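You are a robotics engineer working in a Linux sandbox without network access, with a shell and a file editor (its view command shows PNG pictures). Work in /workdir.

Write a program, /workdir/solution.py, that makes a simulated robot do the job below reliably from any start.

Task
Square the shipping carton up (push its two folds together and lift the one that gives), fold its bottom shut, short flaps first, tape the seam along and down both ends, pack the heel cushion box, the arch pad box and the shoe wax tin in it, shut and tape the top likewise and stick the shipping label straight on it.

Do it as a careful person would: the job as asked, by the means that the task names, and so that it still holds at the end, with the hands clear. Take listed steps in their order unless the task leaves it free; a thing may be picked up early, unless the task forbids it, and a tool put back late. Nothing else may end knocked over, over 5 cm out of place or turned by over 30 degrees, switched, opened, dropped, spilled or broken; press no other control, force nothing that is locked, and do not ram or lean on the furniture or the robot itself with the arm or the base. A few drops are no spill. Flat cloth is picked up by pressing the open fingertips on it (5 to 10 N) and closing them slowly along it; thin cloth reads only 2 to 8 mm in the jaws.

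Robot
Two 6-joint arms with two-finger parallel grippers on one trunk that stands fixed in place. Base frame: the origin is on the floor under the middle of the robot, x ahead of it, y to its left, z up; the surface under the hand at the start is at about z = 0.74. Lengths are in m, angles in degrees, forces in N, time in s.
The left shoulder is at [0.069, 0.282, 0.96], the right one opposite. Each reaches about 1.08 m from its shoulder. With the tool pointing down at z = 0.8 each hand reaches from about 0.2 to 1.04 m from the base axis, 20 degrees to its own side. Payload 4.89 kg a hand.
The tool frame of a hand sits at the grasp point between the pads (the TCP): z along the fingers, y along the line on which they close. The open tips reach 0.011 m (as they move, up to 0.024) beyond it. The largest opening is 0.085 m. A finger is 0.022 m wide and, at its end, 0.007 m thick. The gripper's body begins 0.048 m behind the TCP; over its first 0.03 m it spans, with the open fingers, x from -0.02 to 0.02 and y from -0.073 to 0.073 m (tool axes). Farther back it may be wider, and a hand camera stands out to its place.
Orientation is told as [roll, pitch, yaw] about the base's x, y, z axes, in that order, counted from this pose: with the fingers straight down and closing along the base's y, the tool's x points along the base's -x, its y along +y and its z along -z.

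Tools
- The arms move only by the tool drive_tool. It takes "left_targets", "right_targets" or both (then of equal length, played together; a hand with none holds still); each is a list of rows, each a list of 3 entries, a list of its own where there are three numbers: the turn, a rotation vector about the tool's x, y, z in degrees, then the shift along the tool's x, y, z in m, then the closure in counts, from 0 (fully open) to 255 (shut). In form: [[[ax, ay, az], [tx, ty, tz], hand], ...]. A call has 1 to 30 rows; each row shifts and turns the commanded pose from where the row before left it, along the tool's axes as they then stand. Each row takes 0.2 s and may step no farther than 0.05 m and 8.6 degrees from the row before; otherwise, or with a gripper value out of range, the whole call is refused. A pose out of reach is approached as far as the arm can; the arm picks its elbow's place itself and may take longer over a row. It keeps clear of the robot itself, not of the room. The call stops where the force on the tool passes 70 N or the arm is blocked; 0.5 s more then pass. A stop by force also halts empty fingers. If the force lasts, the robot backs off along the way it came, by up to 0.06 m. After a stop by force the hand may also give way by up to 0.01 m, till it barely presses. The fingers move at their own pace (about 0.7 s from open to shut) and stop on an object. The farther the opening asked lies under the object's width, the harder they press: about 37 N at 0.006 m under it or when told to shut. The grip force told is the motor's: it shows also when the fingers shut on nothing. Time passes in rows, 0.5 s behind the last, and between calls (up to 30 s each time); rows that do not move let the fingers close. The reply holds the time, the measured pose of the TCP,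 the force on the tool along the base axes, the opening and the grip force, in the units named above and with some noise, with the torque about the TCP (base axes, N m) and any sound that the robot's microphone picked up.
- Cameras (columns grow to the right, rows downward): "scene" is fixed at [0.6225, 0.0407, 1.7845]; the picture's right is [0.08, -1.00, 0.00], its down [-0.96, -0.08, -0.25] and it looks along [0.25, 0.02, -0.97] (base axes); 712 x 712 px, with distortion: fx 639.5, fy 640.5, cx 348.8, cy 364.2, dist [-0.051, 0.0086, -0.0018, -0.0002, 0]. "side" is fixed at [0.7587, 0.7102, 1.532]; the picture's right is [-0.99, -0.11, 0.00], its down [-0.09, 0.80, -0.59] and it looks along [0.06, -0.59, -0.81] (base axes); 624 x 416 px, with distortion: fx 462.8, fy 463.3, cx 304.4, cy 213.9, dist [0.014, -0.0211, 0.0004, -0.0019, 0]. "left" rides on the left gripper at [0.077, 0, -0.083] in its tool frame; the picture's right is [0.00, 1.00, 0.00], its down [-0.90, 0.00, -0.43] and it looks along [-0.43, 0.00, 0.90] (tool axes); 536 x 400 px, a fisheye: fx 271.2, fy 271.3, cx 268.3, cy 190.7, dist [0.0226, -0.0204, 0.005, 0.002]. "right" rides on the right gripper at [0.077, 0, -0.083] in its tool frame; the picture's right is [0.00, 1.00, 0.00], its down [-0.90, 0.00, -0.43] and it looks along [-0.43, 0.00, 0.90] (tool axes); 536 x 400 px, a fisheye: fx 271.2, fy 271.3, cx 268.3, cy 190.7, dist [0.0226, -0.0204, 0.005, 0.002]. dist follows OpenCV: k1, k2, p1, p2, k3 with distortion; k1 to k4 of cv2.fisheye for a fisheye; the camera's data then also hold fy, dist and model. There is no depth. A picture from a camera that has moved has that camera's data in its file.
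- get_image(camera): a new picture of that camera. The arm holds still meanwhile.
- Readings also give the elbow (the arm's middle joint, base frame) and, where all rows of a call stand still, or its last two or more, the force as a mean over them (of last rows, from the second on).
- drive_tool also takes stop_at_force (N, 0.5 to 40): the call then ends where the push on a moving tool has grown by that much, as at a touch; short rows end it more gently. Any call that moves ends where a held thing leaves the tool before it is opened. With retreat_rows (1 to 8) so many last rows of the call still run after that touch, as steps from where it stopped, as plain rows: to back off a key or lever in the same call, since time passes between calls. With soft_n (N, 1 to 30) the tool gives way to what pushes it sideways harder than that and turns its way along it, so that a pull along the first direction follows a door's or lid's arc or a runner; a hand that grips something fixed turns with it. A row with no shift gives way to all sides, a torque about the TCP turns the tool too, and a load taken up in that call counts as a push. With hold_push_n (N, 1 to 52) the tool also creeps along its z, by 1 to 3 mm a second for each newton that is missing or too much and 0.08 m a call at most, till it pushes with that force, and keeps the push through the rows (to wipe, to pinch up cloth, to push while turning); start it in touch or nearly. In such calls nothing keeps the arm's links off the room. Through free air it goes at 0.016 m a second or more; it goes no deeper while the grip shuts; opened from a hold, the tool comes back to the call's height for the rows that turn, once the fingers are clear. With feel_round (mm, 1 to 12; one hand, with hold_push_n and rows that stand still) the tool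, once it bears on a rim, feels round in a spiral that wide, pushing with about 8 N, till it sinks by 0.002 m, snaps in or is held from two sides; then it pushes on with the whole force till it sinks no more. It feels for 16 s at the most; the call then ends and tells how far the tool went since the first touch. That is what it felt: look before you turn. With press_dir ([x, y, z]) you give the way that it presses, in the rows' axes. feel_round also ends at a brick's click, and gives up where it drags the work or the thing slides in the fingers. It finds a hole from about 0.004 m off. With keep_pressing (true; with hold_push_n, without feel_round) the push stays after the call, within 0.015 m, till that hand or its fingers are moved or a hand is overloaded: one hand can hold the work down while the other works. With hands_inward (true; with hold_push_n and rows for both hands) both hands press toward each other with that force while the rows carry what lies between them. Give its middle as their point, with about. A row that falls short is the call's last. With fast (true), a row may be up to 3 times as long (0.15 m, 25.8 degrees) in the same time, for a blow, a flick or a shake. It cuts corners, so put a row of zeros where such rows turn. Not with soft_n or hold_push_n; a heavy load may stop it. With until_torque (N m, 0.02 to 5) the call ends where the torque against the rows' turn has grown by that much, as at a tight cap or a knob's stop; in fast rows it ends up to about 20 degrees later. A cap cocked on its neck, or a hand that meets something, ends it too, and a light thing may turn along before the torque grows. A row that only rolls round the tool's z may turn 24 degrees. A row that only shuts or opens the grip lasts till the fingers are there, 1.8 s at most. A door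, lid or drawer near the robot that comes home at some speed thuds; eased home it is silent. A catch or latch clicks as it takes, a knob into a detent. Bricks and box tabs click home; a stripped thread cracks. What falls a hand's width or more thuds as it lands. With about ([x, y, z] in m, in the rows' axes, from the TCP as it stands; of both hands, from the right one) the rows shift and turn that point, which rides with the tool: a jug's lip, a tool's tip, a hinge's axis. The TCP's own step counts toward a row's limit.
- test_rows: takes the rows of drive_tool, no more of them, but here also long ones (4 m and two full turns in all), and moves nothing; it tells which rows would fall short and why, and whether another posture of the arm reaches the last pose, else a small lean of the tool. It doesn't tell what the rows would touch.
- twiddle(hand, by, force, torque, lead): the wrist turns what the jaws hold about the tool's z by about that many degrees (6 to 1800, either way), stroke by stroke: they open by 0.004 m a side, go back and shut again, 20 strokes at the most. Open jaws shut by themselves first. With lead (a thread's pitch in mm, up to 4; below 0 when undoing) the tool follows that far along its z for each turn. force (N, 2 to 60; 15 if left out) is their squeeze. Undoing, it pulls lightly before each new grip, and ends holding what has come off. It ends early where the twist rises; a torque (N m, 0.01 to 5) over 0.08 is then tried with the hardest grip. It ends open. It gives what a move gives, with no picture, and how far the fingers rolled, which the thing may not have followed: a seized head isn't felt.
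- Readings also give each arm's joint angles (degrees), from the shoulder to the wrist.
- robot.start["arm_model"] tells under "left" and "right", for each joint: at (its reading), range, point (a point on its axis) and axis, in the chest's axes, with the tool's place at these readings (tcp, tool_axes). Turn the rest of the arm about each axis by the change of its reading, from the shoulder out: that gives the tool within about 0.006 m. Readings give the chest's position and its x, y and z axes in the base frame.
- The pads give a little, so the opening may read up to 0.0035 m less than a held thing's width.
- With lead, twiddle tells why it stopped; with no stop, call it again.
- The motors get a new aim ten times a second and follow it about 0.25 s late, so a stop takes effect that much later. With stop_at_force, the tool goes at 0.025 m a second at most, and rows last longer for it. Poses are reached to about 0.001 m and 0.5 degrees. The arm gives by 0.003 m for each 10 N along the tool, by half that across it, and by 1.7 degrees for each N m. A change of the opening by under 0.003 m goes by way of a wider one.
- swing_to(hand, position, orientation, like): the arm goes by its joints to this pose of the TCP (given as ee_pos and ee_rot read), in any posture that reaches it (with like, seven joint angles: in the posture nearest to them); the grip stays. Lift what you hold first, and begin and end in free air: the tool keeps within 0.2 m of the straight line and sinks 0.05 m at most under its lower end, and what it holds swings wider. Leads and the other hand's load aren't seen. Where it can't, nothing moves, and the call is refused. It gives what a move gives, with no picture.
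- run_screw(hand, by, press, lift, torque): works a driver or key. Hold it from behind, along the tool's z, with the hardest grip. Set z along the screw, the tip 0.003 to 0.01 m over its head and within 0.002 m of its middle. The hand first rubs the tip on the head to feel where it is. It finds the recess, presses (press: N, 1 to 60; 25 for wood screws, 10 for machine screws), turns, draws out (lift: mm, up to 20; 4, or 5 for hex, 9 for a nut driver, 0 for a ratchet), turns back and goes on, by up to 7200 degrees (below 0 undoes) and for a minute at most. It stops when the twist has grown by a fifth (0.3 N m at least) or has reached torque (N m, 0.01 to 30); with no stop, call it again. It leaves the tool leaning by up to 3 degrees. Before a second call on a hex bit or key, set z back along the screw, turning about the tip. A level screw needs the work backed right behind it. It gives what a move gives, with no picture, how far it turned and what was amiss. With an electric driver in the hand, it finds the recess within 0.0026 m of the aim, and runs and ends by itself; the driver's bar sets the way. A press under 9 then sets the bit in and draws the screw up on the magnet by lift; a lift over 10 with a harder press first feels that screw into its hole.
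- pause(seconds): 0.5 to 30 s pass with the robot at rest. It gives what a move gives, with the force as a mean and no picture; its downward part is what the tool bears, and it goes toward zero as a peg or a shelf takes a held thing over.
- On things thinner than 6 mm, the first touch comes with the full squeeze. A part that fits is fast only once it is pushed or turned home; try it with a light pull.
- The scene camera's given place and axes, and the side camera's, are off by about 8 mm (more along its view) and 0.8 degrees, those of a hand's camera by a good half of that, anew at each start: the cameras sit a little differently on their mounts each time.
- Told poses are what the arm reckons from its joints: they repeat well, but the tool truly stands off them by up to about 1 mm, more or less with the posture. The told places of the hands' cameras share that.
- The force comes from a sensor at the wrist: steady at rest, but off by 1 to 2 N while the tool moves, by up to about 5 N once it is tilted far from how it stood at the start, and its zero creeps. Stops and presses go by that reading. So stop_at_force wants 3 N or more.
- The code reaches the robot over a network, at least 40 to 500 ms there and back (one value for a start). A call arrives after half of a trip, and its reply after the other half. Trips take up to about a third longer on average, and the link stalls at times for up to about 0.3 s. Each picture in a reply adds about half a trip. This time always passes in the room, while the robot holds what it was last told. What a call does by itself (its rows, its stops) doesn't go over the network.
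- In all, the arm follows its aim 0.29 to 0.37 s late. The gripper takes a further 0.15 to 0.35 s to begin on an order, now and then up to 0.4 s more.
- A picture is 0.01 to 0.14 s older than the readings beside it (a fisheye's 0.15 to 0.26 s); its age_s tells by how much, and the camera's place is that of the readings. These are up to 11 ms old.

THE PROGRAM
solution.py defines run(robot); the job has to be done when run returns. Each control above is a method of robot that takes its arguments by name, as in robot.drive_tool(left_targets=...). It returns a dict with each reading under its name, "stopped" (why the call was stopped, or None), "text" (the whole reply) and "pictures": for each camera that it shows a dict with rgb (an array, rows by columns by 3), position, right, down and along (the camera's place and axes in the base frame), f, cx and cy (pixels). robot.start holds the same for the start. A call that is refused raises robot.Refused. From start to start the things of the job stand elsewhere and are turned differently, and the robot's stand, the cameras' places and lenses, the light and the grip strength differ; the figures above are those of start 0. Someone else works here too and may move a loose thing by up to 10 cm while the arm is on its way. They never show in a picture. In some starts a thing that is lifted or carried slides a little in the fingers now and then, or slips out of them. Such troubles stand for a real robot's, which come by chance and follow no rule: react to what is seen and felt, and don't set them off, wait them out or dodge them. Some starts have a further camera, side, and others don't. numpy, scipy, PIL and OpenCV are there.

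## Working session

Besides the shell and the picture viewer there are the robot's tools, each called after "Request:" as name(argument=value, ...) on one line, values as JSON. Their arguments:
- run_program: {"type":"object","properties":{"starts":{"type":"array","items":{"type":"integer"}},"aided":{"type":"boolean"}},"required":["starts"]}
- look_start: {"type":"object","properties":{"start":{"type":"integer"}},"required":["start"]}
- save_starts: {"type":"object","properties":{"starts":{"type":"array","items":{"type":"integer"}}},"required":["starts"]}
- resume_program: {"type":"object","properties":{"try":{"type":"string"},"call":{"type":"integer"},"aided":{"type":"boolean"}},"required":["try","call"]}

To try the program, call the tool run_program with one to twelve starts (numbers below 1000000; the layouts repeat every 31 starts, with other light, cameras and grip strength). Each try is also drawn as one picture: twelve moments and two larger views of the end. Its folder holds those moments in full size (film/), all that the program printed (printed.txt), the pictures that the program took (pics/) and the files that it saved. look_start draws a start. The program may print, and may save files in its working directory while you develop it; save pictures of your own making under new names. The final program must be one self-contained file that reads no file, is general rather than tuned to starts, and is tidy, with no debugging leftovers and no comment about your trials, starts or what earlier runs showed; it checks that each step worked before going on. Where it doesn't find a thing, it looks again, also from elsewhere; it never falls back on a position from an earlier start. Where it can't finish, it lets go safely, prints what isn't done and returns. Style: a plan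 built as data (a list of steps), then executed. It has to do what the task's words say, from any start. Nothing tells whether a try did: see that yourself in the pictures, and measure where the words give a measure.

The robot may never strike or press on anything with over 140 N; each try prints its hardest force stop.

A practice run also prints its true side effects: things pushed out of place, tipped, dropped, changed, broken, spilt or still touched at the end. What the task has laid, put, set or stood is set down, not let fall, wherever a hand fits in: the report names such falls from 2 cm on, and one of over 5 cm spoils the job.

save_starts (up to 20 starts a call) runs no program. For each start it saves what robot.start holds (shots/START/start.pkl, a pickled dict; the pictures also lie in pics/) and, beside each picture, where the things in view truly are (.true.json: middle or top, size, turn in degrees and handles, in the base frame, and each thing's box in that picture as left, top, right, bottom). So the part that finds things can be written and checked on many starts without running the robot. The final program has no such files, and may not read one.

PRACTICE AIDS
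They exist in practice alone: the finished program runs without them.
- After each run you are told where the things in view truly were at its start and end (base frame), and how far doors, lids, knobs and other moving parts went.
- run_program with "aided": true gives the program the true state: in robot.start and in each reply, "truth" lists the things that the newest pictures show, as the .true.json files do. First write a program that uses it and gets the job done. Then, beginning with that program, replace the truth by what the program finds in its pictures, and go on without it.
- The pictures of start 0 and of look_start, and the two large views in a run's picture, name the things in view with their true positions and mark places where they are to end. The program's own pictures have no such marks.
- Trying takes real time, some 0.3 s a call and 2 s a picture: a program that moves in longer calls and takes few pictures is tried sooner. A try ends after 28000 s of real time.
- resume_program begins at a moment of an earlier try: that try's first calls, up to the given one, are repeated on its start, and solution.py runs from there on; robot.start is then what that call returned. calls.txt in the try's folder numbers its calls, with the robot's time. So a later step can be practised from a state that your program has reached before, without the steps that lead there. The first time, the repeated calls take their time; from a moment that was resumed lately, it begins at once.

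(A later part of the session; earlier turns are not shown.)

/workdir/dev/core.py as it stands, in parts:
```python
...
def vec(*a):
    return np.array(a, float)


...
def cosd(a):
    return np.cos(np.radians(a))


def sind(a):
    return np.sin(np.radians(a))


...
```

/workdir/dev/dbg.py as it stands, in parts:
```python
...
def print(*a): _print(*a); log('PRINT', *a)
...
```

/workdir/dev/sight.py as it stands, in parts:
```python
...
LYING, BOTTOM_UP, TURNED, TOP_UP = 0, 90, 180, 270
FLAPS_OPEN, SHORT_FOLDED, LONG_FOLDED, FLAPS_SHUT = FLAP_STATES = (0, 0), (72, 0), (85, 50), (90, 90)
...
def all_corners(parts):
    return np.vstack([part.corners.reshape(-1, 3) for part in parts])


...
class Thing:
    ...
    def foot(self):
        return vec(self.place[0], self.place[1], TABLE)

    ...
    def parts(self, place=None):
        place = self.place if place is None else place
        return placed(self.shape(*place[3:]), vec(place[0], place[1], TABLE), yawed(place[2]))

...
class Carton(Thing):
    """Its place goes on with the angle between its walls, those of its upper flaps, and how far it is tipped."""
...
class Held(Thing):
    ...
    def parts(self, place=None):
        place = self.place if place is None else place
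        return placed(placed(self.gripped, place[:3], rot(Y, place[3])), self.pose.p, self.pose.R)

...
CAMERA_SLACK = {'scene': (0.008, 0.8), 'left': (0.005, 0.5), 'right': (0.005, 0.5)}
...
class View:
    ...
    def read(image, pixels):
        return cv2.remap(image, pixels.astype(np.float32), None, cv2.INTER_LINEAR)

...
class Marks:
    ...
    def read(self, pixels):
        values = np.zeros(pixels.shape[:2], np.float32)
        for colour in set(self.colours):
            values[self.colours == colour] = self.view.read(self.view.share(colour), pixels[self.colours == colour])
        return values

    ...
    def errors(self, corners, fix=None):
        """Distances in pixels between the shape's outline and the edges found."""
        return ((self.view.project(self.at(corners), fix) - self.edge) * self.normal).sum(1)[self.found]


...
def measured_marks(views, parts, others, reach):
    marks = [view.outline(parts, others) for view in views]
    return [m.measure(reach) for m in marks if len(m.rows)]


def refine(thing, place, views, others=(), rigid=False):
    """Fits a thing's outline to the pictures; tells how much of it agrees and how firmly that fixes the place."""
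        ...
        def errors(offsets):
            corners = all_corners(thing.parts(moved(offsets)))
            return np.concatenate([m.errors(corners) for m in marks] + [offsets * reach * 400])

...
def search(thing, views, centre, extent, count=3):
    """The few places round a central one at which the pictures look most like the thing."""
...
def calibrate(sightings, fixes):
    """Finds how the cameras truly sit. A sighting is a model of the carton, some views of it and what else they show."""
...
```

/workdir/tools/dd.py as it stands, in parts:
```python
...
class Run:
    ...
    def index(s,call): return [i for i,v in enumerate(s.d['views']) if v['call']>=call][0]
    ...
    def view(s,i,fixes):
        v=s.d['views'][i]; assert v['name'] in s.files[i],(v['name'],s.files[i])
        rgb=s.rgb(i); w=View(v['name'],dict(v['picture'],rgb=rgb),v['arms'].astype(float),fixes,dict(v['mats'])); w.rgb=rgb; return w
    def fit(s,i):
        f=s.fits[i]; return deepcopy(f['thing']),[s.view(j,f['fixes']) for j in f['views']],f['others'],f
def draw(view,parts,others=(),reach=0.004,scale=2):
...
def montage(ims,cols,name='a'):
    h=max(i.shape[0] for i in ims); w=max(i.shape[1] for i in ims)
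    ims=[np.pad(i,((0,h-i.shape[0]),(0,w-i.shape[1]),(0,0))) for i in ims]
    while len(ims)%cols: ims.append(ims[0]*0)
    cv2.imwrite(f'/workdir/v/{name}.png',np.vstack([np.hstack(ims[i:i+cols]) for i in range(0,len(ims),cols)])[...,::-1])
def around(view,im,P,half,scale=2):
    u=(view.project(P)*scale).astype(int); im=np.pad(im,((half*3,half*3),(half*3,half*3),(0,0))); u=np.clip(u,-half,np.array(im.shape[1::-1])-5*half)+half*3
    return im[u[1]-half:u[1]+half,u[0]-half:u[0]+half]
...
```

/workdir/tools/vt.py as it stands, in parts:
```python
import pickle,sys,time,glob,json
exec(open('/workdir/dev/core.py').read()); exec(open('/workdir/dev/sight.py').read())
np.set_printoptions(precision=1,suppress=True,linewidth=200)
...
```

```bash
cd /workdir && sed -n '/^def refine/,$p' dev/sight.py
```

```text
def refine(thing, place, views, others=(), rigid=False):
    """Fits a thing's outline to the pictures; tells how much of it agrees and how firmly that fixes the place."""
    spread = np.array(thing.spreads(rigid), float)
    loose = np.flatnonzero(spread)
    start, offsets = np.array(place, float), np.zeros(len(loose))

    def moved(offsets):
        result = start.copy()
        result[loose] += offsets * spread[loose]
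        return result

    for reach in (0.016, 0.008, 0.004):
        marks = measured_marks(views, thing.parts(moved(offsets)), others, reach)
        if sum(m.found.sum() for m in marks) < 8:
            return Fit(start, 0, 0, sum(m.seen.sum() for m in marks))

        def errors(offsets):
            corners = all_corners(thing.parts(moved(offsets)))
            return np.concatenate([m.errors(corners) for m in marks] + [offsets * reach * 400])

        result = least_squares(errors, offsets, loss='soft_l1', f_scale=reach * 100, max_nfev=8, x_scale='jac')
        offsets = result.x.clip(-1.6, 1.6)
    place = moved(offsets)
    corners = all_corners(thing.parts(place))
    good = [np.abs(m.errors(corners)) < np.maximum(1.3, 0.0025 / m.pixel[m.found]) for m in marks]
    normals = np.vstack([m.outward[m.found][g] for m, g in zip(marks, good)])[:, :2]
    seen = sum(m.seen.sum() for m in marks)
    return Fit(place, len(normals) / seen, np.linalg.eigvalsh(normals.T @ normals)[0], seen)


def best_fit(fit, rivals, lead):
    """A fit, unless a rival agrees clearly better with the pictures."""
    return max([fit, *rivals], key=lambda one: one.share * one.seen / (one.seen + 10) + lead * (one is fit))


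def search(thing, views, centre, extent, count=3):
    """The few places round a central one at which the pictures look most like the thing."""
    yaws = centre[2] + thing.turns
    xs, ys = (np.arange(c - e, c + e + 1e-6, thing.grain) for c, e in zip(centre, extent))
    shifts = np.stack(np.meshgrid(xs - centre[0], ys - centre[1], 0.0, indexing='ij'), -1).reshape(-1, 3)
    scores = np.zeros((len(yaws), len(shifts)))
    for score, yaw in zip(scores, yaws):
        parts = thing.parts(np.r_[centre[:2], yaw, centre[3:]])
        for view in views:
            marks = view.outline(parts)
            if len(marks.rows):
                marks = Marks(view, marks.rows[::len(marks.rows) // 28 + 1], parts)
                inner, outer = (view.project((marks.points + side * thing.grain * marks.outward)[:, None] + shifts)
                                for side in (-0.8, 0.8))
                score += ((marks.read(inner) - marks.read(outer)) * view.read(view.free, outer)).mean(0)
    places = []
    for _ in range(count):
        i, j = np.unravel_index(scores.argmax(), scores.shape)
        places.append(np.r_[centre[:2] + shifts[j, :2], yaws[i], centre[3:]])
        scores[:, np.linalg.norm(shifts - shifts[j], axis=1) < 3 * thing.grain] = -1
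    return places


def calibrate(sightings, fixes):
    """Finds how the cameras truly sit. A sighting is a model of the carton, some views of it and what else they show."""
    scale = np.array([np.repeat(CAMERA_SLACK[name], 3) for name in fixes])
    first = np.array([carton.place for carton, _, _ in sightings])

    def unpacked(state):
        offsets = np.pad(state[scale.size:].reshape(-1, 6) * (0.05, 0.05, 30, 5, 10, 10), ((0, 0), (0, 1)))
        return dict(zip(fixes, state[:scale.size].reshape(-1, 6) * scale)), first + offsets

    def errors(state):
        trial, places = unpacked(state)
        corners = [all_corners(carton.parts(place)) for (carton, _, _), place in zip(sightings, places)]
        pixels = np.concatenate([m.errors(c, trial[m.view.name]) for c, some in zip(corners, marks) for m in some])
        return np.r_[pixels / (1 + (pixels / (300 * reach)) ** 2) ** 0.25, 2 * state]

    state = np.r_[(np.array(list(fixes.values())) / scale).ravel(), np.zeros(6 * len(sightings))]
    for reach in (0.02, 0.008, 0.004, 0.003):
        marks = [measured_marks(views, carton.parts(), others, reach) for carton, views, others in sightings]
        state = least_squares(errors, state, max_nfev=8, x_scale='jac').x
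        trial, places = unpacked(state)
        fixes.update(trial)
        for (carton, _, _), place in zip(sightings, places):
            carton.place = place
```

```bash
cd /workdir && cat > /tmp/b1.py <<'EOF'
exec(open('/workdir/tools/dd.py').read())
R=Run('055_start189')
th,views,others,f=R.fit(7)
print({k:np.round(v,4).tolist() for k,v in f['fixes'].items()})
th.place=f['result']
ims=[draw(v,th.parts(),others,scale=2) for v in views]
ims[0]=around(views[0],ims[0],th.foot(),400)
montage(ims,2)
EOF
python3 /tmp/b1.py
```

```text
{'scene': [0.001, -0.0026, 0.0059, -0.5771, 0.2493, -0.2326], 'left': [-0.0012, -0.0024, -0.0031, 0.1471, 0.3596, 0.3363], 'right': [-0.0002, 0.0, 0.0053, -0.2293, -0.3921, 0.4393]}
```

View /workdir/v/a.png

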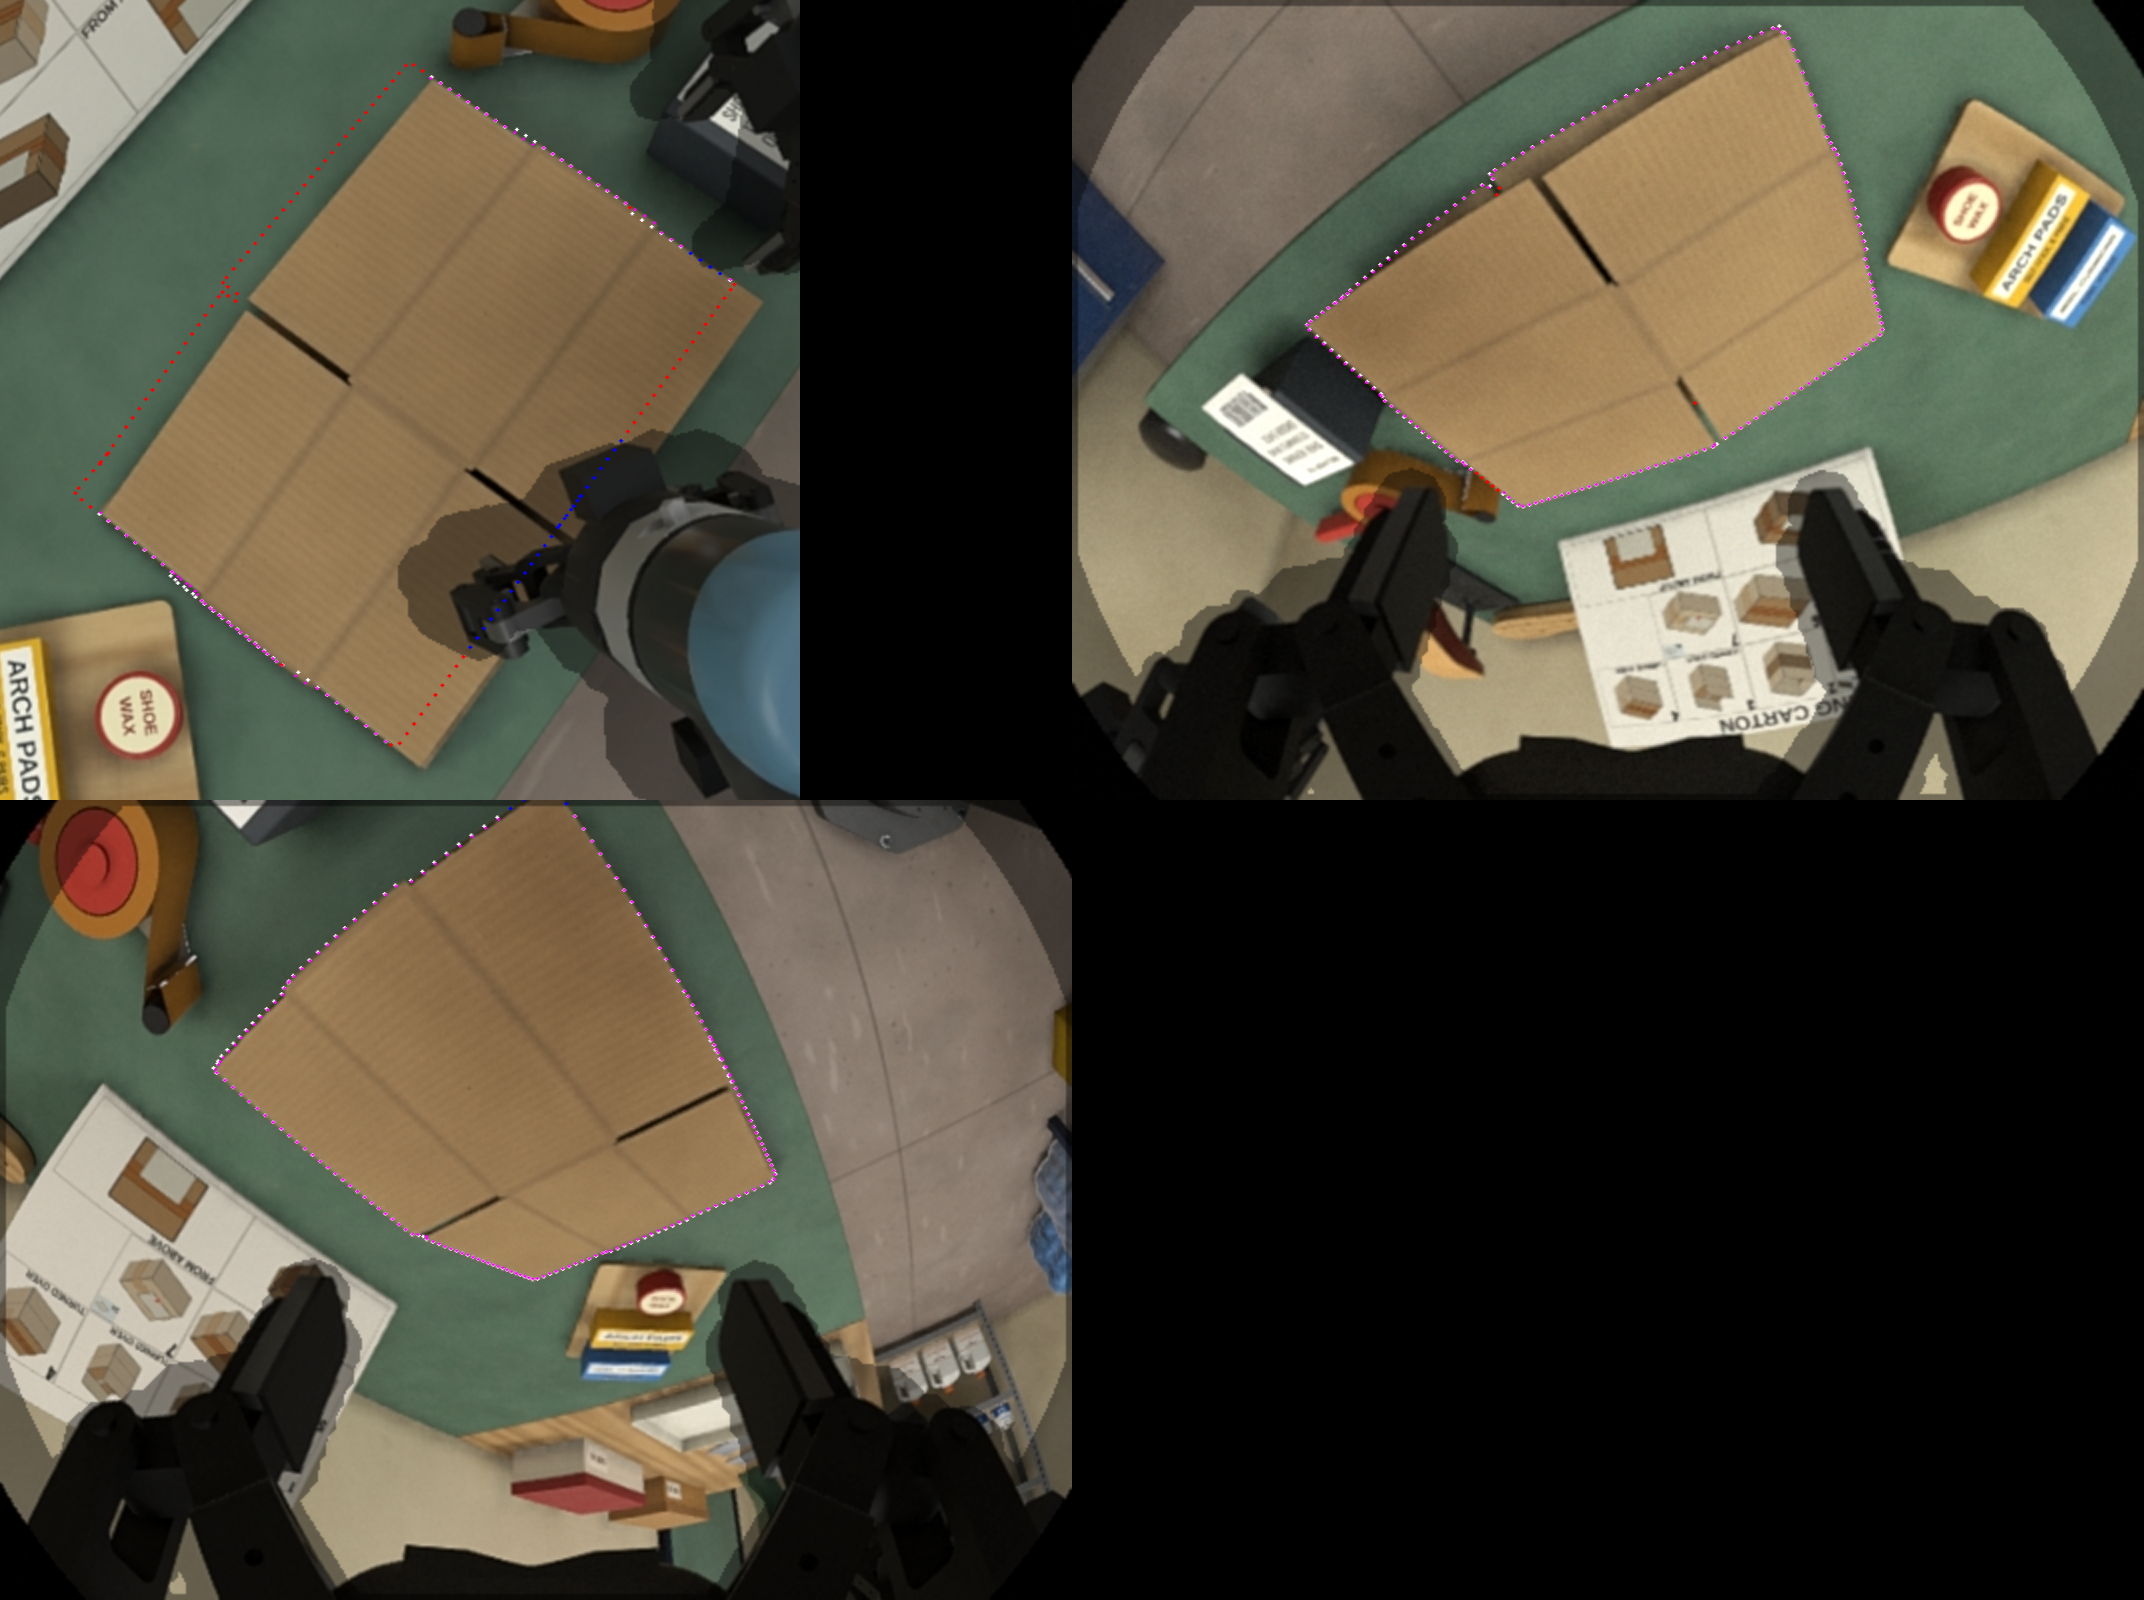

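```bash
cd /workdir && sed -n '1,/^def refine/p' dev/sight.py
```

```text
# ------------------------------------------------------------------ shapes

BOARD, LENGTH, WIDTH, FLAP = 0.0035, 0.22, 0.18, 0.09
SHORT_HINGE, LONG_HINGE = 0.047, 0.051
HALF_LENGTH, HALF_WIDTH, HALF_HEIGHT = LENGTH / 2 + BOARD, WIDTH / 2 + BOARD, LONG_HINGE + BOARD / 2
LYING, BOTTOM_UP, TURNED, TOP_UP = 0, 90, 180, 270
FLAPS_OPEN, SHORT_FOLDED, LONG_FOLDED, FLAPS_SHUT = FLAP_STATES = (0, 0), (72, 0), (85, 50), (90, 90)
LABEL_LENGTH, LABEL_WIDTH, FEEDER_HEIGHT = 0.138, 0.092, 0.075
ORDER_BOARD = vec(0.15, 0.22, 0.009)
ROLL, HANDLE, GUN_HEIGHT, ROLL_TOP = vec(-0.1063, 0.0623, 0), vec(-0.2324, 0.0346, 0), 0.029, 0.0266
SQUARE = np.array([[[-1, -1, z], [1, -1, z], [1, 1, z], [-1, 1, z]] for z in (-1, 1)]) / 2
ROUND = np.array([[[cosd(a), sind(a), z] for a in range(0, 360, 12)] for z in (-1, 1)]) / 2

Part = namedtuple('Part', 'corners colour outlined', defaults=(None, True))


def block(centre, size, R=EYE, form=SQUARE):
    return centre + (form * size) @ R.T


def placed(parts, origin, R):
    return [part._replace(corners=origin + part.corners @ R.T) for part in parts]


def all_corners(parts):
    return np.vstack([part.corners.reshape(-1, 3) for part in parts])


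def carton_parts(shear, bottom, top):
    """Walls and flaps round the carton's middle: x toward its top, y along it, z from front to back."""
    slant = vec(0, -cosd(shear), sind(shear))
    parts = []
    for sign in (-1, 1):
        for is_long, along, out, middle in ((0, slant, np.cross(slant, X), Y * LENGTH / 2), (1, Y, Z, slant * WIDTH / 2)):
            length, hinge = (LENGTH, LONG_HINGE) if is_long else (WIDTH, SHORT_HINGE)
            out, middle = sign * out, sign * (middle + out * BOARD / 2)
            parts.append(Part(block(middle, (2 * hinge, length + 0.002, BOARD), np.column_stack([X, along, out])), 'card'))
            for end, angles in ((-X, bottom), (X, top)):
                c, s = cosd(angles[is_long]), sind(angles[is_long])
                axes = np.column_stack([end * c - out * s, along, out * c + end * s])
                centre = middle + end * hinge + axes[:, 0] * FLAP / 2
                parts.append(Part(block(centre, (FLAP, length - 0.005, BOARD), axes), 'card'))
    return parts


class Thing:
    """Something on the bench: place is x, y, yaw and whatever else its shape depends on."""
    spread, grain, least_share = (0.05, 0.05, 30), 0.008, 0.6
    turns = np.arange(-90, 90, 12)

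    def __init__(self, name, *place):
        self.name, self.place = name, np.array(place or (0, 0, 0), float)
        self.elsewhere, self.dropped = [], False

    def foot(self):
        return vec(self.place[0], self.place[1], TABLE)

    def middle(self):
        return all_corners(self.parts()).mean(0)

    def axes(self):
        return yawed(self.place[2])

    def parts(self, place=None):
        place = self.place if place is None else place
        return placed(self.shape(*place[3:]), vec(place[0], place[1], TABLE), yawed(place[2]))

    def is_near(self, place, distance, angle):
        return np.linalg.norm(self.place[:2] - place[:2]) < distance and abs(wrap(self.place[2] - place[2])) < angle

    def spreads(self, rigid):
        """How far each part of its place is free to change in a fit; a rigid fit doesn't let it bend."""
        return self.spread

    def other_shapes(self):
        """Its place with each other shape that it might have."""
        return []

    def postures(self, place):
        """A place with each posture in which it may have come to rest there."""
        return [place]

    def shape_in_hand(self):
        return self.shape(*self.place[3:])

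    def sidestep(self):
        """How the open fingers, once they are down beside it, move to where they grip it."""
        return np.zeros(3)


class Carton(Thing):
    """Its place goes on with the angle between its walls, those of its upper flaps, and how far it is tipped."""
    grain, least_share, turns = 0.012, 0.5, np.arange(-48, 49, 8)
    opened, bottom_shut = False, False

    shear = property(lambda self: self.place[3])
    flaps = property(lambda self: self.place[4:6])
    tipped = property(lambda self: self.place[6])

    def spreads(self, rigid):
        bends = (3 if self.bottom_shut else 15 * self.opened,) + (15 * self.is_standing(),) * 2
        return self.spread + (() if rigid else bends)

    def is_standing(self):
        return self.tipped in (BOTTOM_UP, TOP_UP)

    def shape(self, shear, short, long, tipped):
        bottom = (short, long) if tipped == BOTTOM_UP else (90 * self.bottom_shut,) * 2
        top = (short, long) if tipped == TOP_UP else (0, 0)
        return placed(carton_parts(shear, bottom, top), Z * self.height(shear, tipped), rot(Y, tipped))

    @staticmethod
    def height(shear, tipped):
        """How high the middle of its walls is over the bench."""
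        return {BOTTOM_UP: LONG_HINGE + FLAP, TOP_UP: HALF_HEIGHT}.get(tipped, BOARD + WIDTH / 2 * sind(shear))

    def middle(self):
        return self.foot() + Z * self.height(self.shear, self.tipped)

    def front(self):
        """The middle of the wall on which it lies."""
        return self.foot() + self.axes()[:, 1] * WIDTH / 2 * cosd(self.shear)

    def sheared(self, shear):
        """Its place with the walls at another angle."""
        foot = self.front() - self.axes()[:, 1] * WIDTH / 2 * cosd(shear)
        return np.r_[foot[:2], self.place[2], shear, self.place[4:]]

    def top(self):
        """Origin and axes of its upper face as it stands: x along the seam, y across it."""
        return self.middle() + Z * HALF_HEIGHT, yawed(self.place[2] + 90)

    def other_shapes(self):
        if self.is_standing():
            return [np.r_[self.place[:4], flaps, self.tipped] for flaps in FLAP_STATES if np.abs(self.flaps - flaps).max() > 15]
        return [self.sheared(shear) for shear in range(5, 100, 15) if self.opened and not self.bottom_shut]


class Article(Thing):
    """A box of the order; its place goes on with the height at which it stands and how far it has rolled over."""
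    least_share, play, most_turn, righting = 0.45, (0.02, 0.003, 0.01, 15), 25, 0
    form, falls = SQUARE, ((0, 0), (0, 90))

    def __init__(self, name, size, colour):
        super().__init__(name, 0, 0, 0, ORDER_BOARD[2], 0)
        self.size, self.colour = np.array(size), 'printed ' + colour

    def extent(self, rolled):
        return np.abs(rot(X, rolled)) @ self.size

    def shape(self, lift, rolled):
        return [Part(block(Z * (lift + self.extent(rolled)[2] / 2), self.size, rot(X, rolled), self.form), self.colour)]

    def postures(self, place):
        return [np.r_[place[:2], place[2] + turn, place[3], rolled] for turn, rolled in self.falls] if self.dropped else [place]

    def grip_turns(self):
        return 90, 270


class Tin(Article):
    spread, turns = (0.05, 0.05), np.zeros(1)
    form, falls = ROUND, ((0, 0), (0, 180), *product(range(0, 180, 15), [90]))

    def shape(self, lift, rolled):
        label = Part(block(Z * (lift + self.size[2]), (0.046, 0.046, 0.0004), form=ROUND), 'white')
        return super().shape(lift, rolled) + ([] if rolled else [label])

    def grip_turns(self):
        return super().grip_turns() if self.place[4] == 90 else range(0, 360, 15)


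class OrderBoard(Thing):
    def shape(self):
        return [Part(block(Z * ORDER_BOARD[2] / 2, ORDER_BOARD), 'card')]


class Gun(Thing):
    """The tape gun on its side, placed by its roller: x toward its nose, y toward its blade."""
    turns, play, most_turn, righting = np.arange(-180, 180, 9), (0.01, 0.001, 0.001, 20), 8, 30

    def shape(self):
        return placed([Part(block(ROLL + ROLL_TOP * Z, (0.0726, 0.0726, 0.0004), form=ROUND), 'red'),
                       Part(block(HANDLE, (0.126, 0.0197, 0.0234)), 'red'),
                       Part(block(ROLL, (0.104, 0.104, 0.051), form=ROUND), None, False),
                       Part(block(vec(-0.02, 0.01, 0), (0.064, 0.044, 0.058)), None, False)], Z * GUN_HEIGHT, EYE)

    def shape_in_hand(self):
        return self.shape()[:1]

    def spot(self, point):
        return self.foot() + self.axes() @ point + Z * GUN_HEIGHT

    def sidestep(self):
        """The fingers come up against the roll, which keeps the gun from tipping between them."""
        return self.axes()[:, 0] * 0.009


class Label(Thing):
    """The shipping label; its place goes on with the height at which it lies."""
    turns = np.arange(-60, 61, 10)

    def shape(self, height):
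        return [Part(block(Z * height, (LABEL_LENGTH, LABEL_WIDTH, 0.0004)), 'white')]


class Feeder(Label):
    """The label feeder, placed by the label that it holds out."""
    spread = Label.spread + (0.003,)

    def shape(self, height):
        body = block(vec(0.014, 0, height / 2 - 0.0005), (0.118, 0.12, height - 0.001))
        return super().shape(height) + [Part(body, None, False)]


class Held(Thing):
    """A thing in a hand; its place is how far it has slid along the tool's axes and turned between the pads."""

    def __init__(self, thing, grasp, balls):
        super().__init__(thing.name, 0, 0, 0, 0)
        self.thing, self.pose, self.balls = thing, grasp, moved_balls(balls, *grasp.inverse())
        self.gripped, self.spread = placed(thing.shape_in_hand(), *grasp.inverse()), thing.play

    def load(self):
        """The room that it takes up, as balls in the tool frame."""
        return moved_balls(self.balls, self.place[:3], rot(Y, self.place[3]))

    def parts(self, place=None):
        place = self.place if place is None else place
        return placed(placed(self.gripped, place[:3], rot(Y, place[3])), self.pose.p, self.pose.R)

    def other_shapes(self):
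        return [vec(0, 0, 0, turn) for turn in (-25, 25, -50, 50)]

    def carrying(self, pose):
        """The hand's pose that brings the thing to where this pose would, had it not slid."""
        R = pose.R @ rot(Y, -np.clip(self.place[3], -self.thing.righting, self.thing.righting))
        return Pose(pose.p - R @ (self.place[:3] * (1, 0, 1)), R, pose.o)


# ------------------------------------------------------------------ vision

COLOURS = {'card': (1, 0.5, 0, -0.12, 0.3), 'red': (1, -0.4, 0, 0.05, 0.55), 'yellow': (-0.3, 1, 0, 0.47, 0.77),
           'blue': (-0.3, -1, 0, -0.15, 0.25), 'white': (0, -1, 1, -0.2, 0.3)}
MAT_TONE = vec(-0.3, 0.25, 0)
EDGE_BLEED = defaultdict(lambda: 0.55, {'printed red': -1.3})
CAMERA_SLACK = {'scene': (0.008, 0.8), 'left': (0.005, 0.5), 'right': (0.005, 0.5)}


def ramp(value, low, high):
    return np.clip((value - low) / (high - low), 0, 1)


def faces(corners):
    """Outward normals of a prism's sides, floor and lid, and a point of each."""
    low, high = corners
    edges = np.roll(low, -1, 0) - low
    lid = np.cross(edges[0], edges[1])
    normals, points = np.vstack([np.cross(edges, high[0] - low[0]), lid, lid]), np.vstack([low, low[0], high[0]])
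    return normals * np.sign(((points - corners.mean((0, 1))) * normals).sum(1))[:, None], points


def ray_depths(eye, rays, corners):
    """How far each ray goes before it meets a prism."""
    normals, points = faces(corners)
    closing = rays @ normals.T
    depth = ((points - eye) * normals).sum(1) / np.where(closing == 0, 1e-30, closing)
    enter, leave = np.where(closing < 0, depth, 0).max(1), np.where(closing < 0, np.inf, depth).min(1)
    return np.where(enter < leave, enter, np.inf)


class View:
    """A picture, its camera, and a mask of where the arms leave it free."""

    def __init__(self, name, picture, arms, fixes, mats):
        self.name, self.fixes, self.maps = name, fixes, {}
        self.told = np.array(picture['position']), np.array([picture[k] for k in ('right', 'down', 'along')])
        self.focus, self.centre = vec(picture['f'], picture.get('fy', picture['f'])), vec(picture['cx'], picture['cy'])
        self.fisheye = picture.get('model') == 'fisheye'
        self.dist = np.r_[picture.get('dist', []), np.zeros(5)]
        logs = np.log(cv2.GaussianBlur(np.asarray(picture['rgb'], np.float32), (0, 0), 0.8) + 4)
        self.tone = logs @ np.array([[1, 0, 0], [-1, 1, 1], [0, -1, 0]], np.float32)
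        self.free = self.mask(arms)
        if name not in mats:
            mats[name] = self.mat_tone()
        self.tone += (MAT_TONE - mats[name]).astype(np.float32)

    def pose(self, fix=None):
        fix = self.fixes[self.name] if fix is None else fix
        position, axes = self.told
        return position + fix[:3] @ axes, Rotation.from_rotvec(fix[3:], degrees=True).as_matrix() @ axes

    def project(self, points, fix=None):
        position, axes = self.pose(fix)
        x, y, z = np.moveaxis((points - position) @ axes.T, -1, 0)
        k = self.dist
        if self.fisheye:
            r = np.hypot(x, y) + 1e-12
            a = np.arctan2(r, z)
            b = np.minimum(a * a, 1.8)
            scale = a * (1 + b * (k[0] + b * (k[1] + b * (k[2] + b * k[3])))) / r
            flat = x * scale, y * scale
        else:
            x, y = x / np.maximum(z, 1e-3), y / np.maximum(z, 1e-3)
            b = np.minimum(x * x + y * y, 1)
            scale = 1 + b * (k[0] + b * (k[1] + b * k[4]))
            flat = x * scale + 2 * k[2] * x * y + k[3] * (b + 2 * x * x), y * scale + k[2] * (b + 2 * y * y) + 2 * k[3] * x * y
        return np.stack(flat, -1) * self.focus + self.centre

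    def mask(self, arms):
        free = np.zeros(self.tone.shape[:2], np.uint8)
        cv2.circle(free, tuple(self.centre.astype(int)), int(self.focus[0] * (1.03 if self.fisheye else 2)), 1, -1)
        free[:3], free[-3:], free[:, :3], free[:, -3:] = 0, 0, 0, 0
        eye, axes = self.pose()
        rays = arms[:, :3] - eye
        distance = np.linalg.norm(rays, axis=1)
        ahead = (rays @ axes[2] > 0.3 * distance) & (distance > arms[:, 3] + 0.015)
        rays, radius = rays[ahead] / distance[ahead, None], ((arms[:, 3] + 0.004) / distance + 0.008)[ahead]
        across = np.cross(rays, axes[0])
        rims = rays[:, None] + 2 * radius[:, None, None] * (ROUND[0, ::3, :2] @ np.stack([across, np.cross(rays, across)], 1))
        for rim in self.project(eye + rims):
            cv2.fillConvexPoly(free, rim.clip(-5000, 5000).astype(np.int32), 0)
        return free.astype(np.float32)

    def mat_tone(self):
        """The colour of the green bench mat, which serves as the white balance."""
        grid = np.stack(np.meshgrid(np.arange(0.62, 1.0, 0.01), np.arange(-0.55, 0.6, 0.01), TABLE), -1).reshape(-1, 1, 3)
        pixels = self.project(grid)
        tones = self.read(self.tone, pixels)[self.read(self.free, pixels) > 0.5]
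        tones = tones[(tones[:, 1] > np.median(tones[:, 1]) - 0.25) & (tones[:, 2] > np.median(tones[:, 2]) - 0.8)]
        return np.median(tones[tones[:, 0] < np.percentile(tones[:, 0], 40)], axis=0)

    @staticmethod
    def read(image, pixels):
        return cv2.remap(image, pixels.astype(np.float32), None, cv2.INTER_LINEAR)

    def share(self, colour):
        """For each pixel, from 0 to 1, how much it shows of a colour."""
        if colour not in self.maps and colour.startswith('printed '):
            ground = self.share(colour.split()[1])
            near = cv2.dilate(cv2.blur(ground, (3, 3)), cv2.getStructuringElement(cv2.MORPH_ELLIPSE, (25, 25)))
            both = np.maximum(ground, self.share('white') * ramp(near, 0.2, 0.6))
            self.maps[colour] = cv2.morphologyEx(both, cv2.MORPH_CLOSE, np.ones((3, 3), np.uint8))
        elif colour not in self.maps:
            *weights, low, high = COLOURS[colour]
            lit = ramp(self.tone[..., 2] + np.maximum(self.tone[..., 0], 0)
                       + np.maximum(-self.tone[..., 1], 0), -1.3, -0.9)
            self.maps[colour] = (ramp(self.tone @ np.array(weights), low, high) * lit).astype(np.float32)
        return self.maps[colour]

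    def cover(self, points, colour):
        """How much of a colour shows at some points, on average."""
        pixels = self.project(points)
        return (self.read(self.share(colour), pixels) * self.read(self.free, pixels)).mean()

    def tape_contrast(self, points, normal):
        """How much more amber the inner two of four points on a face are than the outer two; None if they aren't seen."""
        pixels = self.project(points[None])
        if unit(self.pose()[0] - points[1]) @ normal < 0.25 or self.read(self.free, pixels).min() < 0.5:
            return None
        amber = self.read(cv2.blur(self.tone[..., 1], (3, 3)), pixels)[0]
        return amber[1:3].min() - amber[::3].mean()

    def outline(self, parts, others=(), spacing=0.008):
        """Points where a shape stands out against its background, as shares between two of its corners."""
        eye, rows, first = self.pose()[0], [], 0
        for index, part in enumerate(parts):
            n = part.corners.shape[1]
            if part.outlined:
                normals, points = faces(part.corners)
                front, flat = ((eye - points) * normals).sum(1) > 0, part.corners.reshape(-1, 3)
                for i in range(n):
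                    j = (i + 1) % n
                    for a, b, face in ((i, j, n), (n + i, n + j, n + 1), (j, n + j, j)):
                        count = int(np.linalg.norm(flat[a] - flat[b]) / spacing + 0.6) if front[i] != front[face] else 0
                        rows += [(first + a, first + b, (c + 0.5) / count, index) for c in range(count)]
            first += 2 * n
        marks = Marks(self, np.array(rows).reshape(-1, 4), parts)
        colours = np.array([str(part.colour) for part in parts])
        keep = np.ones(len(rows), bool)
        for offset in (0.5, 3):
            rays = marks.points + marks.outward * (offset * marks.pixel)[:, None] - eye
            for part in parts:
                depth = ray_depths(eye, rays, part.corners)
                keep &= (depth == np.inf) | ((depth > 0.97) & (colours[marks.part] != str(part.colour)))
            for part in others:
                keep &= ray_depths(eye, rays, part.corners) > 0.97
        return Marks(self, marks.rows[keep], parts)


class Marks:
    """Outline points of a shape in one view, and where the picture shows an edge near each."""

    def __init__(self, view, rows, parts):
        self.view, self.rows, self.part = view, rows, rows[:, 3].astype(int)
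        self.colours = np.array([str(part.colour) for part in parts])[self.part]
        corners = all_corners(parts)
        self.points = self.at(corners)
        rays = self.points - view.pose()[0]
        self.pixel = np.linalg.norm(rays, axis=1) / view.focus[0]
        self.along = corners[rows[:, 1].astype(int)] - self.points
        outward = np.cross(self.along, rays)
        middles = np.array([part.corners.mean((0, 1)) for part in parts])[self.part]
        side = np.sign(((self.points - middles) * outward).sum(1))
        self.outward = outward * (side / np.linalg.norm(outward, axis=1))[:, None]

    def at(self, corners):
        a, b = corners[self.rows[:, 0].astype(int)], corners[self.rows[:, 1].astype(int)]
        return a + (b - a) * self.rows[:, 2:3]

    def read(self, pixels):
        values = np.zeros(pixels.shape[:2], np.float32)
        for colour in set(self.colours):
            values[self.colours == colour] = self.view.read(self.view.share(colour), pixels[self.colours == colour])
        return values

    def measure(self, reach):
        """Looks for the edge within reach of each point."""
        view, count = self.view, len(self.rows)
        start = view.project(self.points)
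        tangent = view.project(self.points + 0.01 * self.along) - start
        tangent /= np.linalg.norm(tangent, axis=1)[:, None] + 1e-12
        self.normal = tangent[:, ::-1] * (1, -1)
        self.normal *= np.sign(((view.project(self.points + 0.001 * self.outward) - start) * self.normal).sum(1))[:, None]
        steps = np.clip(reach / self.pixel, 3, 40)[:, None] * np.linspace(-2, 2, 49)
        pixels = start[:, None] + steps[..., None] * self.normal[:, None]
        profile = sum(self.read(pixels + shift * tangent[:, None]) for shift in (-1.5, 0, 1.5)) / 3
        sums = np.cumsum(profile, axis=1)
        middle = np.arange(12, 37)
        narrow, wide = ((2 * sums[:, middle] - sums[:, middle - w] - sums[:, middle + w] - profile[:, middle]
                         + profile[:, middle - w]) / w for w in (4, 11))
        best = np.argmax(np.minimum(narrow * 1.5, wide) * (1 - 0.3 * np.linspace(-1, 1, 25) ** 2) + 0.3 * narrow, axis=1)
        index = np.arange(count)
        near = (best + 12)[:, None] + np.arange(-9, 9)
        drop = np.maximum(profile[index[:, None], near] - profile[index[:, None], near + 1], 0) ** 1.5
        drop *= np.hanning(20)[1:-1]
        offset = ((steps[index[:, None], near] + steps[index[:, None], near + 1]) / 2 * drop).sum(1) / (drop.sum(1) + 1e-9)
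        self.edge = start + (offset - [EDGE_BLEED[colour] for colour in self.colours])[:, None] * self.normal
        self.seen = view.read(view.free, pixels[:, 16:33:8]).min(1) > 0.5
        self.found = self.seen & (wide[index, best] > 0.25)
        return self

    def errors(self, corners, fix=None):
        """Distances in pixels between the shape's outline and the edges found."""
        return ((self.view.project(self.at(corners), fix) - self.edge) * self.normal).sum(1)[self.found]


Fit = namedtuple('Fit', 'place share firmness seen')


def measured_marks(views, parts, others, reach):
    marks = [view.outline(parts, others) for view in views]
    return [m.measure(reach) for m in marks if len(m.rows)]


def refine(thing, place, views, others=(), rigid=False):
```

```bash
cd /workdir && cat > /tmp/b2.py <<'EOF'
exec(open('/workdir/tools/dd.py').read())
import zlib
def agree(carton,views):
    marks=measured_marks(views,carton.parts(),(),0.004); c=all_corners(carton.parts())
    return sum((np.abs(m.errors(c))<np.maximum(1.3,0.0025/m.pixel[m.found])).sum() for m in marks)/max(1,sum(m.seen.sum() for m in marks)), sum(m.seen.sum() for m in marks)
src=open('/workdir/dev/sight.py').read(); src=src[src.index('def calibrate('):]
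exec(src.replace('def calibrate','def calibrate_wide').replace('(0.02, 0.008','(0.04, 0.02, 0.008'))
for name in sys.argv[1:]:
    R=Run(name); rng=np.random.default_rng(zlib.crc32(name.encode()))
    fixes={n:np.zeros(6) for n in CAMERA_SLACK}
    views=[R.view(i,fixes) for i in range(7)]; told=views[0].told; out=[]
    a=rng.uniform(0,360)
    for size in (0,0.035):
        views[0].told=(told[0]+vec(cosd(a),sind(a),0)*size,told[1])
        for mode in ('old','wide','align'):
            fixes.update({n:np.zeros(6) for n in CAMERA_SLACK})
            carton=Carton('carton', 0.8, 0.03, 0, 2, *FLAPS_OPEN, LYING)
            if mode=='old': first=search(carton, views[:3], np.r_[0.8, 0.03, 0, carton.place[3:]], (0.14, 0.26), 1)[0]
            carton.place=first.copy(); t=time.process_time()
            if mode=='align':
                afar, carton.place = (refine(carton, search(carton, some, first, (0.06, 0.06), 1)[0], some).place for some in (views[:1], views[1:]))
                fixes['scene'][:3] = views[0].told[1] @ np.r_[(carton.place - afar)[:2], 0]
                d=(carton.place-afar)[:2]*1000
            (calibrate_wide if mode=='wide' else calibrate)([(carton,views,[])],fixes)
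            out.append('%s %.2f/%.2f'%(mode,agree(carton,views[:1])[0],agree(carton,views[1:])[0]))
        out.append('d %3.0f %3.0f n %d |'%(*d,agree(carton,views[:1])[1]))
    print(name[4:],*out,flush=True)
EOF
(python3 /tmp/b2.py $(cd runs; ls -d 055* 050*) > /tmp/o1.txt 2>&1 &  python3 /tmp/b2.py $(cd runs; ls -d 054* 048*) > /tmp/o2.txt 2>&1; wait); cat /tmp/o1.txt /tmp/o2.txt
```

```text
start155 old 1.00/0.95 wide 1.00/0.95 align 1.00/0.95 d  18   6 n 218 | old 0.38/0.95 wide 1.00/0.95 align 1.00/0.95 d  53  10 n 215 |
start157 old 1.00/1.00 wide 1.00/1.00 align 1.00/1.00 d   0 -11 n 248 | old 1.00/1.00 wide 1.00/1.00 align 1.00/1.00 d  33 -24 n 237 |
start160 old 1.00/1.00 wide 1.00/1.00 align 1.00/1.00 d -11  -7 n 210 | old 0.29/1.00 wide 1.00/1.00 align 1.00/1.00 d -41  10 n 209 |
start163 old 0.99/1.00 wide 0.99/1.00 align 0.99/1.00 d  -7   8 n 245 | old 0.44/1.00 wide 0.99/1.00 align 0.99/1.00 d -37 -10 n 247 |
start166 old 1.00/1.00 wide 1.00/1.00 align 1.00/1.00 d   5 -17 n 214 | old 1.00/1.00 wide 1.00/1.00 align 1.00/1.00 d -27  -3 n 214 |
start168 old 1.00/1.00 wide 1.00/1.00 align 1.00/1.00 d   1   8 n 215 | old 0.35/1.00 wide 1.00/1.00 align 1.00/1.00 d   5  43 n 248 |
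start171 old 1.00/0.97 wide 1.00/0.97 align 1.00/0.97 d  -8 -10 n 213 | old 0.41/0.97 wide 1.00/0.97 align 1.00/0.97 d -41   3 n 213 |
start173 old 0.99/1.00 wide 0.99/1.00 align 0.99/1.00 d  -5   9 n 171 | old 0.55/1.00 wide 0.99/1.00 align 0.99/1.00 d  16  37 n 172 |
start176 old 1.00/0.99 wide 1.00/0.99 align 1.00/0.99 d  -2  -4 n 216 | old 0.43/0.99 wide 1.00/0.99 align 1.00/0.99 d   0 -39 n 217 |
start179 old 1.00/0.99 wide 1.00/0.99 align 1.00/0.99 d  10  -3 n 172 | old 1.00/0.99 wide 1.00/0.99 align 1.00/0.99 d  -9  26 n 170 |
start181 old 1.00/1.00 wide 1.00/1.00 align 1.00/1.00 d  -3  12 n 218 | old 1.00/1.00 wide 1.00/1.00 align 1.00/1.00 d  25  -9 n 217 |
start183 old 0.99/0.98 wide 0.99/0.98 align 0.99/0.98 d  -1  -5 n 222 | old 0.99/0.98 wide 0.99/0.98 align 0.99/0.98 d  30 -20 n 219 |
start185 old 1.00/0.99 wide 1.00/0.99 align 1.00/0.99 d  12 -14 n 215 | old 0.32/0.99 wide 1.00/0.99 align 1.00/0.99 d  47 -16 n 215 |
start188 old 1.00/1.00 wide 1.00/1.00 align 1.00/1.00 d  -9 -10 n 213 | old 1.00/1.00 wide 1.00/1.00 align 1.00/1.00 d  24 -22 n 215 |
start189 old 0.37/1.00 wide 1.00/1.00 align 1.00/1.00 d  38 -10 n 215 | old 0.30/1.00 wide 1.00/1.00 align 1.00/1.00 d  54  21 n 215 |
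start191 old 1.00/1.00 wide 1.00/1.00 align 1.00/1.00 d   2 -13 n 207 | old 1.00/1.00 wide 1.00/1.00 align 1.00/1.00 d  24 -39 n 208 |
start194 old 1.00/1.00 wide 1.00/1.00 align 1.00/1.00 d   3  12 n 215 | old 0.44/1.00 wide 1.00/1.00 align 1.00/1.00 d -24  34 n 213 |
start197 old 1.00/1.00 wide 1.00/1.00 align 1.00/1.00 d   1   3 n 213 | old 1.00/1.00 wide 1.00/1.00 align 1.00/1.00 d -27 -18 n 213 |
start200 old 1.00/1.00 wide 1.00/1.00 align 1.00/1.00 d   9  -8 n 193 | old 1.00/1.00 wide 1.00/1.00 align 1.00/1.00 d  -3  25 n 192 |
start203 old 0.99/0.99 wide 0.99/0.99 align 0.99/0.99 d -12 -11 n 230 | old 0.37/0.99 wide 0.99/0.99 align 0.99/0.99 d -11 -46 n 230 |
start206 old 1.00/0.98 wide 1.00/0.98 align 1.00/0.98 d  22   3 n 220 | old 0.26/0.98 wide 1.00/0.98 align 1.00/0.98 d  49  24 n 216 |
start209 old 0.98/0.99 wide 0.98/0.99 align 0.98/0.99 d  11 -11 n 214 | old 0.98/0.99 wide 0.98/0.99 align 0.98/0.99 d -21   2 n 214 |
start212 old 1.00/0.99 wide 1.00/0.99 align 1.00/0.99 d  10  -6 n 248 | old 1.00/0.99 wide 1.00/0.99 align 1.00/0.99 d -24 -11 n 248 |
start236 old 1.00/1.00 wide 1.00/1.00 align 1.00/1.00 d   9  26 n 215 | old 0.38/1.00 wide 1.00/1.00 align 1.00/1.00 d -22  43 n 213 |
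start124 old 0.99/0.97 wide 0.99/0.97 align 0.99/0.97 d  -4  10 n 223 | old 0.34/0.97 wide 0.99/0.97 align 0.99/0.97 d -37  24 n 222 |
start126 old 1.00/1.00 wide 1.00/1.00 align 1.00/1.00 d   5 -13 n 215 | old 1.00/1.00 wide 1.00/1.00 align 1.00/1.00 d  40 -14 n 216 |
start130 old 1.00/1.00 wide 1.00/1.00 align 1.00/1.00 d   1 -10 n 211 | old 1.00/1.00 wide 1.00/1.00 align 1.00/1.00 d  35   0 n 211 |
start135 old 1.00/1.00 wide 1.00/1.00 align 1.00/1.00 d   6  -0 n 213 | old 0.36/1.00 wide 1.00/1.00 align 1.00/1.00 d  41   6 n 213 |
start137 old 1.00/0.99 wide 1.00/0.99 align 1.00/1.00 d   4   5 n 243 | old 1.00/0.99 wide 1.00/0.99 align 1.00/1.00 d -29  17 n 243 |
start140 old 1.00/0.99 wide 1.00/0.99 align 1.00/0.99 d   8 -21 n 176 | old 1.00/0.99 wide 1.00/0.99 align 1.00/0.99 d  -4  12 n 188 |
start142 old 1.00/1.00 wide 1.00/1.00 align 1.00/1.00 d  -4   3 n 188 | old 0.39/1.00 wide 1.00/1.00 align 1.00/1.00 d -35 -15 n 188 |
start146 old 1.00/0.99 wide 1.00/0.99 align 1.00/0.99 d  -1   0 n 219 | old 1.00/0.99 wide 1.00/0.99 align 1.00/0.99 d  21  28 n 218 |
start148 old 0.99/0.99 wide 0.99/0.99 align 0.99/0.99 d -17  16 n 192 | old 0.99/0.99 wide 0.99/0.99 align 0.99/0.99 d -40 -10 n 193 |
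start149 old 1.00/1.00 wide 1.00/1.00 align 1.00/1.00 d  -8 -17 n 222 | old 0.39/1.00 wide 1.00/1.00 align 1.00/1.00 d -30 -43 n 222 |
start152 old 1.00/0.98 wide 1.00/0.98 align 1.00/0.98 d  -1  17 n 200 | old 1.00/0.98 wide 1.00/0.98 align 1.00/0.98 d -16 -15 n 200 |
start153 old 0.99/0.99 wide 0.99/0.99 align 0.99/0.99 d   4  13 n 222 | old 1.00/0.99 wide 1.00/0.99 align 1.00/0.99 d  10  47 n 219 |
start184 old 1.00/0.99 wide 1.00/0.99 align 1.00/0.99 d -22 -14 n 223 | old 1.00/0.99 wide 1.00/0.99 align 1.00/0.99 d  -9  19 n 223 |
start187 old 1.00/1.00 wide 1.00/1.00 align 1.00/1.00 d   1   0 n 215 | old 1.00/1.00 wide 1.00/1.00 align 1.00/1.00 d -26 -22 n 214 |
start190 old 0.97/1.00 wide 0.97/1.00 align 0.97/1.00 d -10 -12 n 212 | old 0.40/1.00 wide 0.97/1.00 align 0.97/1.00 d -35  12 n 212 |
start193 old 0.99/0.97 wide 0.99/0.97 align 0.99/0.97 d -11   5 n 215 | old 0.25/0.97 wide 0.99/0.97 align 0.99/0.97 d -45  16 n 215 |
start196 old 1.00/1.00 wide 1.00/1.00 align 1.00/1.00 d  -6   5 n 219 | old 0.36/1.00 wide 1.00/1.00 align 1.00/1.00 d -37 -10 n 218 |
start199 old 1.00/0.99 wide 1.00/0.99 align 1.00/0.99 d   8   3 n 214 | old 0.32/0.99 wide 1.00/0.99 align 1.00/0.99 d  42   8 n 215 |
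start202 old 1.00/0.99 wide 1.00/0.99 align 1.00/0.99 d  14  -7 n 210 | old 0.44/0.99 wide 1.00/0.99 align 1.00/0.98 d  24 -41 n 210 |
start205 old 1.00/1.00 wide 1.00/1.00 align 1.00/1.00 d  -1  -4 n 206 | old 1.00/1.00 wide 1.00/1.00 align 1.00/1.00 d  26 -27 n 206 |
start208 old 0.99/0.99 wide 0.99/0.99 align 0.99/0.99 d   7 -11 n 198 | old 0.99/0.99 wide 0.99/0.99 align 0.99/0.99 d  38   6 n 211 |
start211 old 1.00/1.00 wide 1.00/1.00 align 1.00/1.00 d  -3 -18 n 212 | old 0.45/1.00 wide 1.00/1.00 align 1.00/1.00 d -26 -45 n 212 |
start214 old 1.00/0.98 wide 1.00/0.98 align 1.00/0.98 d   4  -8 n 175 | old 0.99/0.98 wide 0.99/0.98 align 0.99/0.98 d -26 -27 n 174 |
start217 old 0.98/0.96 wide 0.98/0.96 align 0.98/0.96 d  -0   9 n 222 | old 0.98/0.96 wide 0.98/0.96 align 0.98/0.96 d  27  31 n 222 |
```

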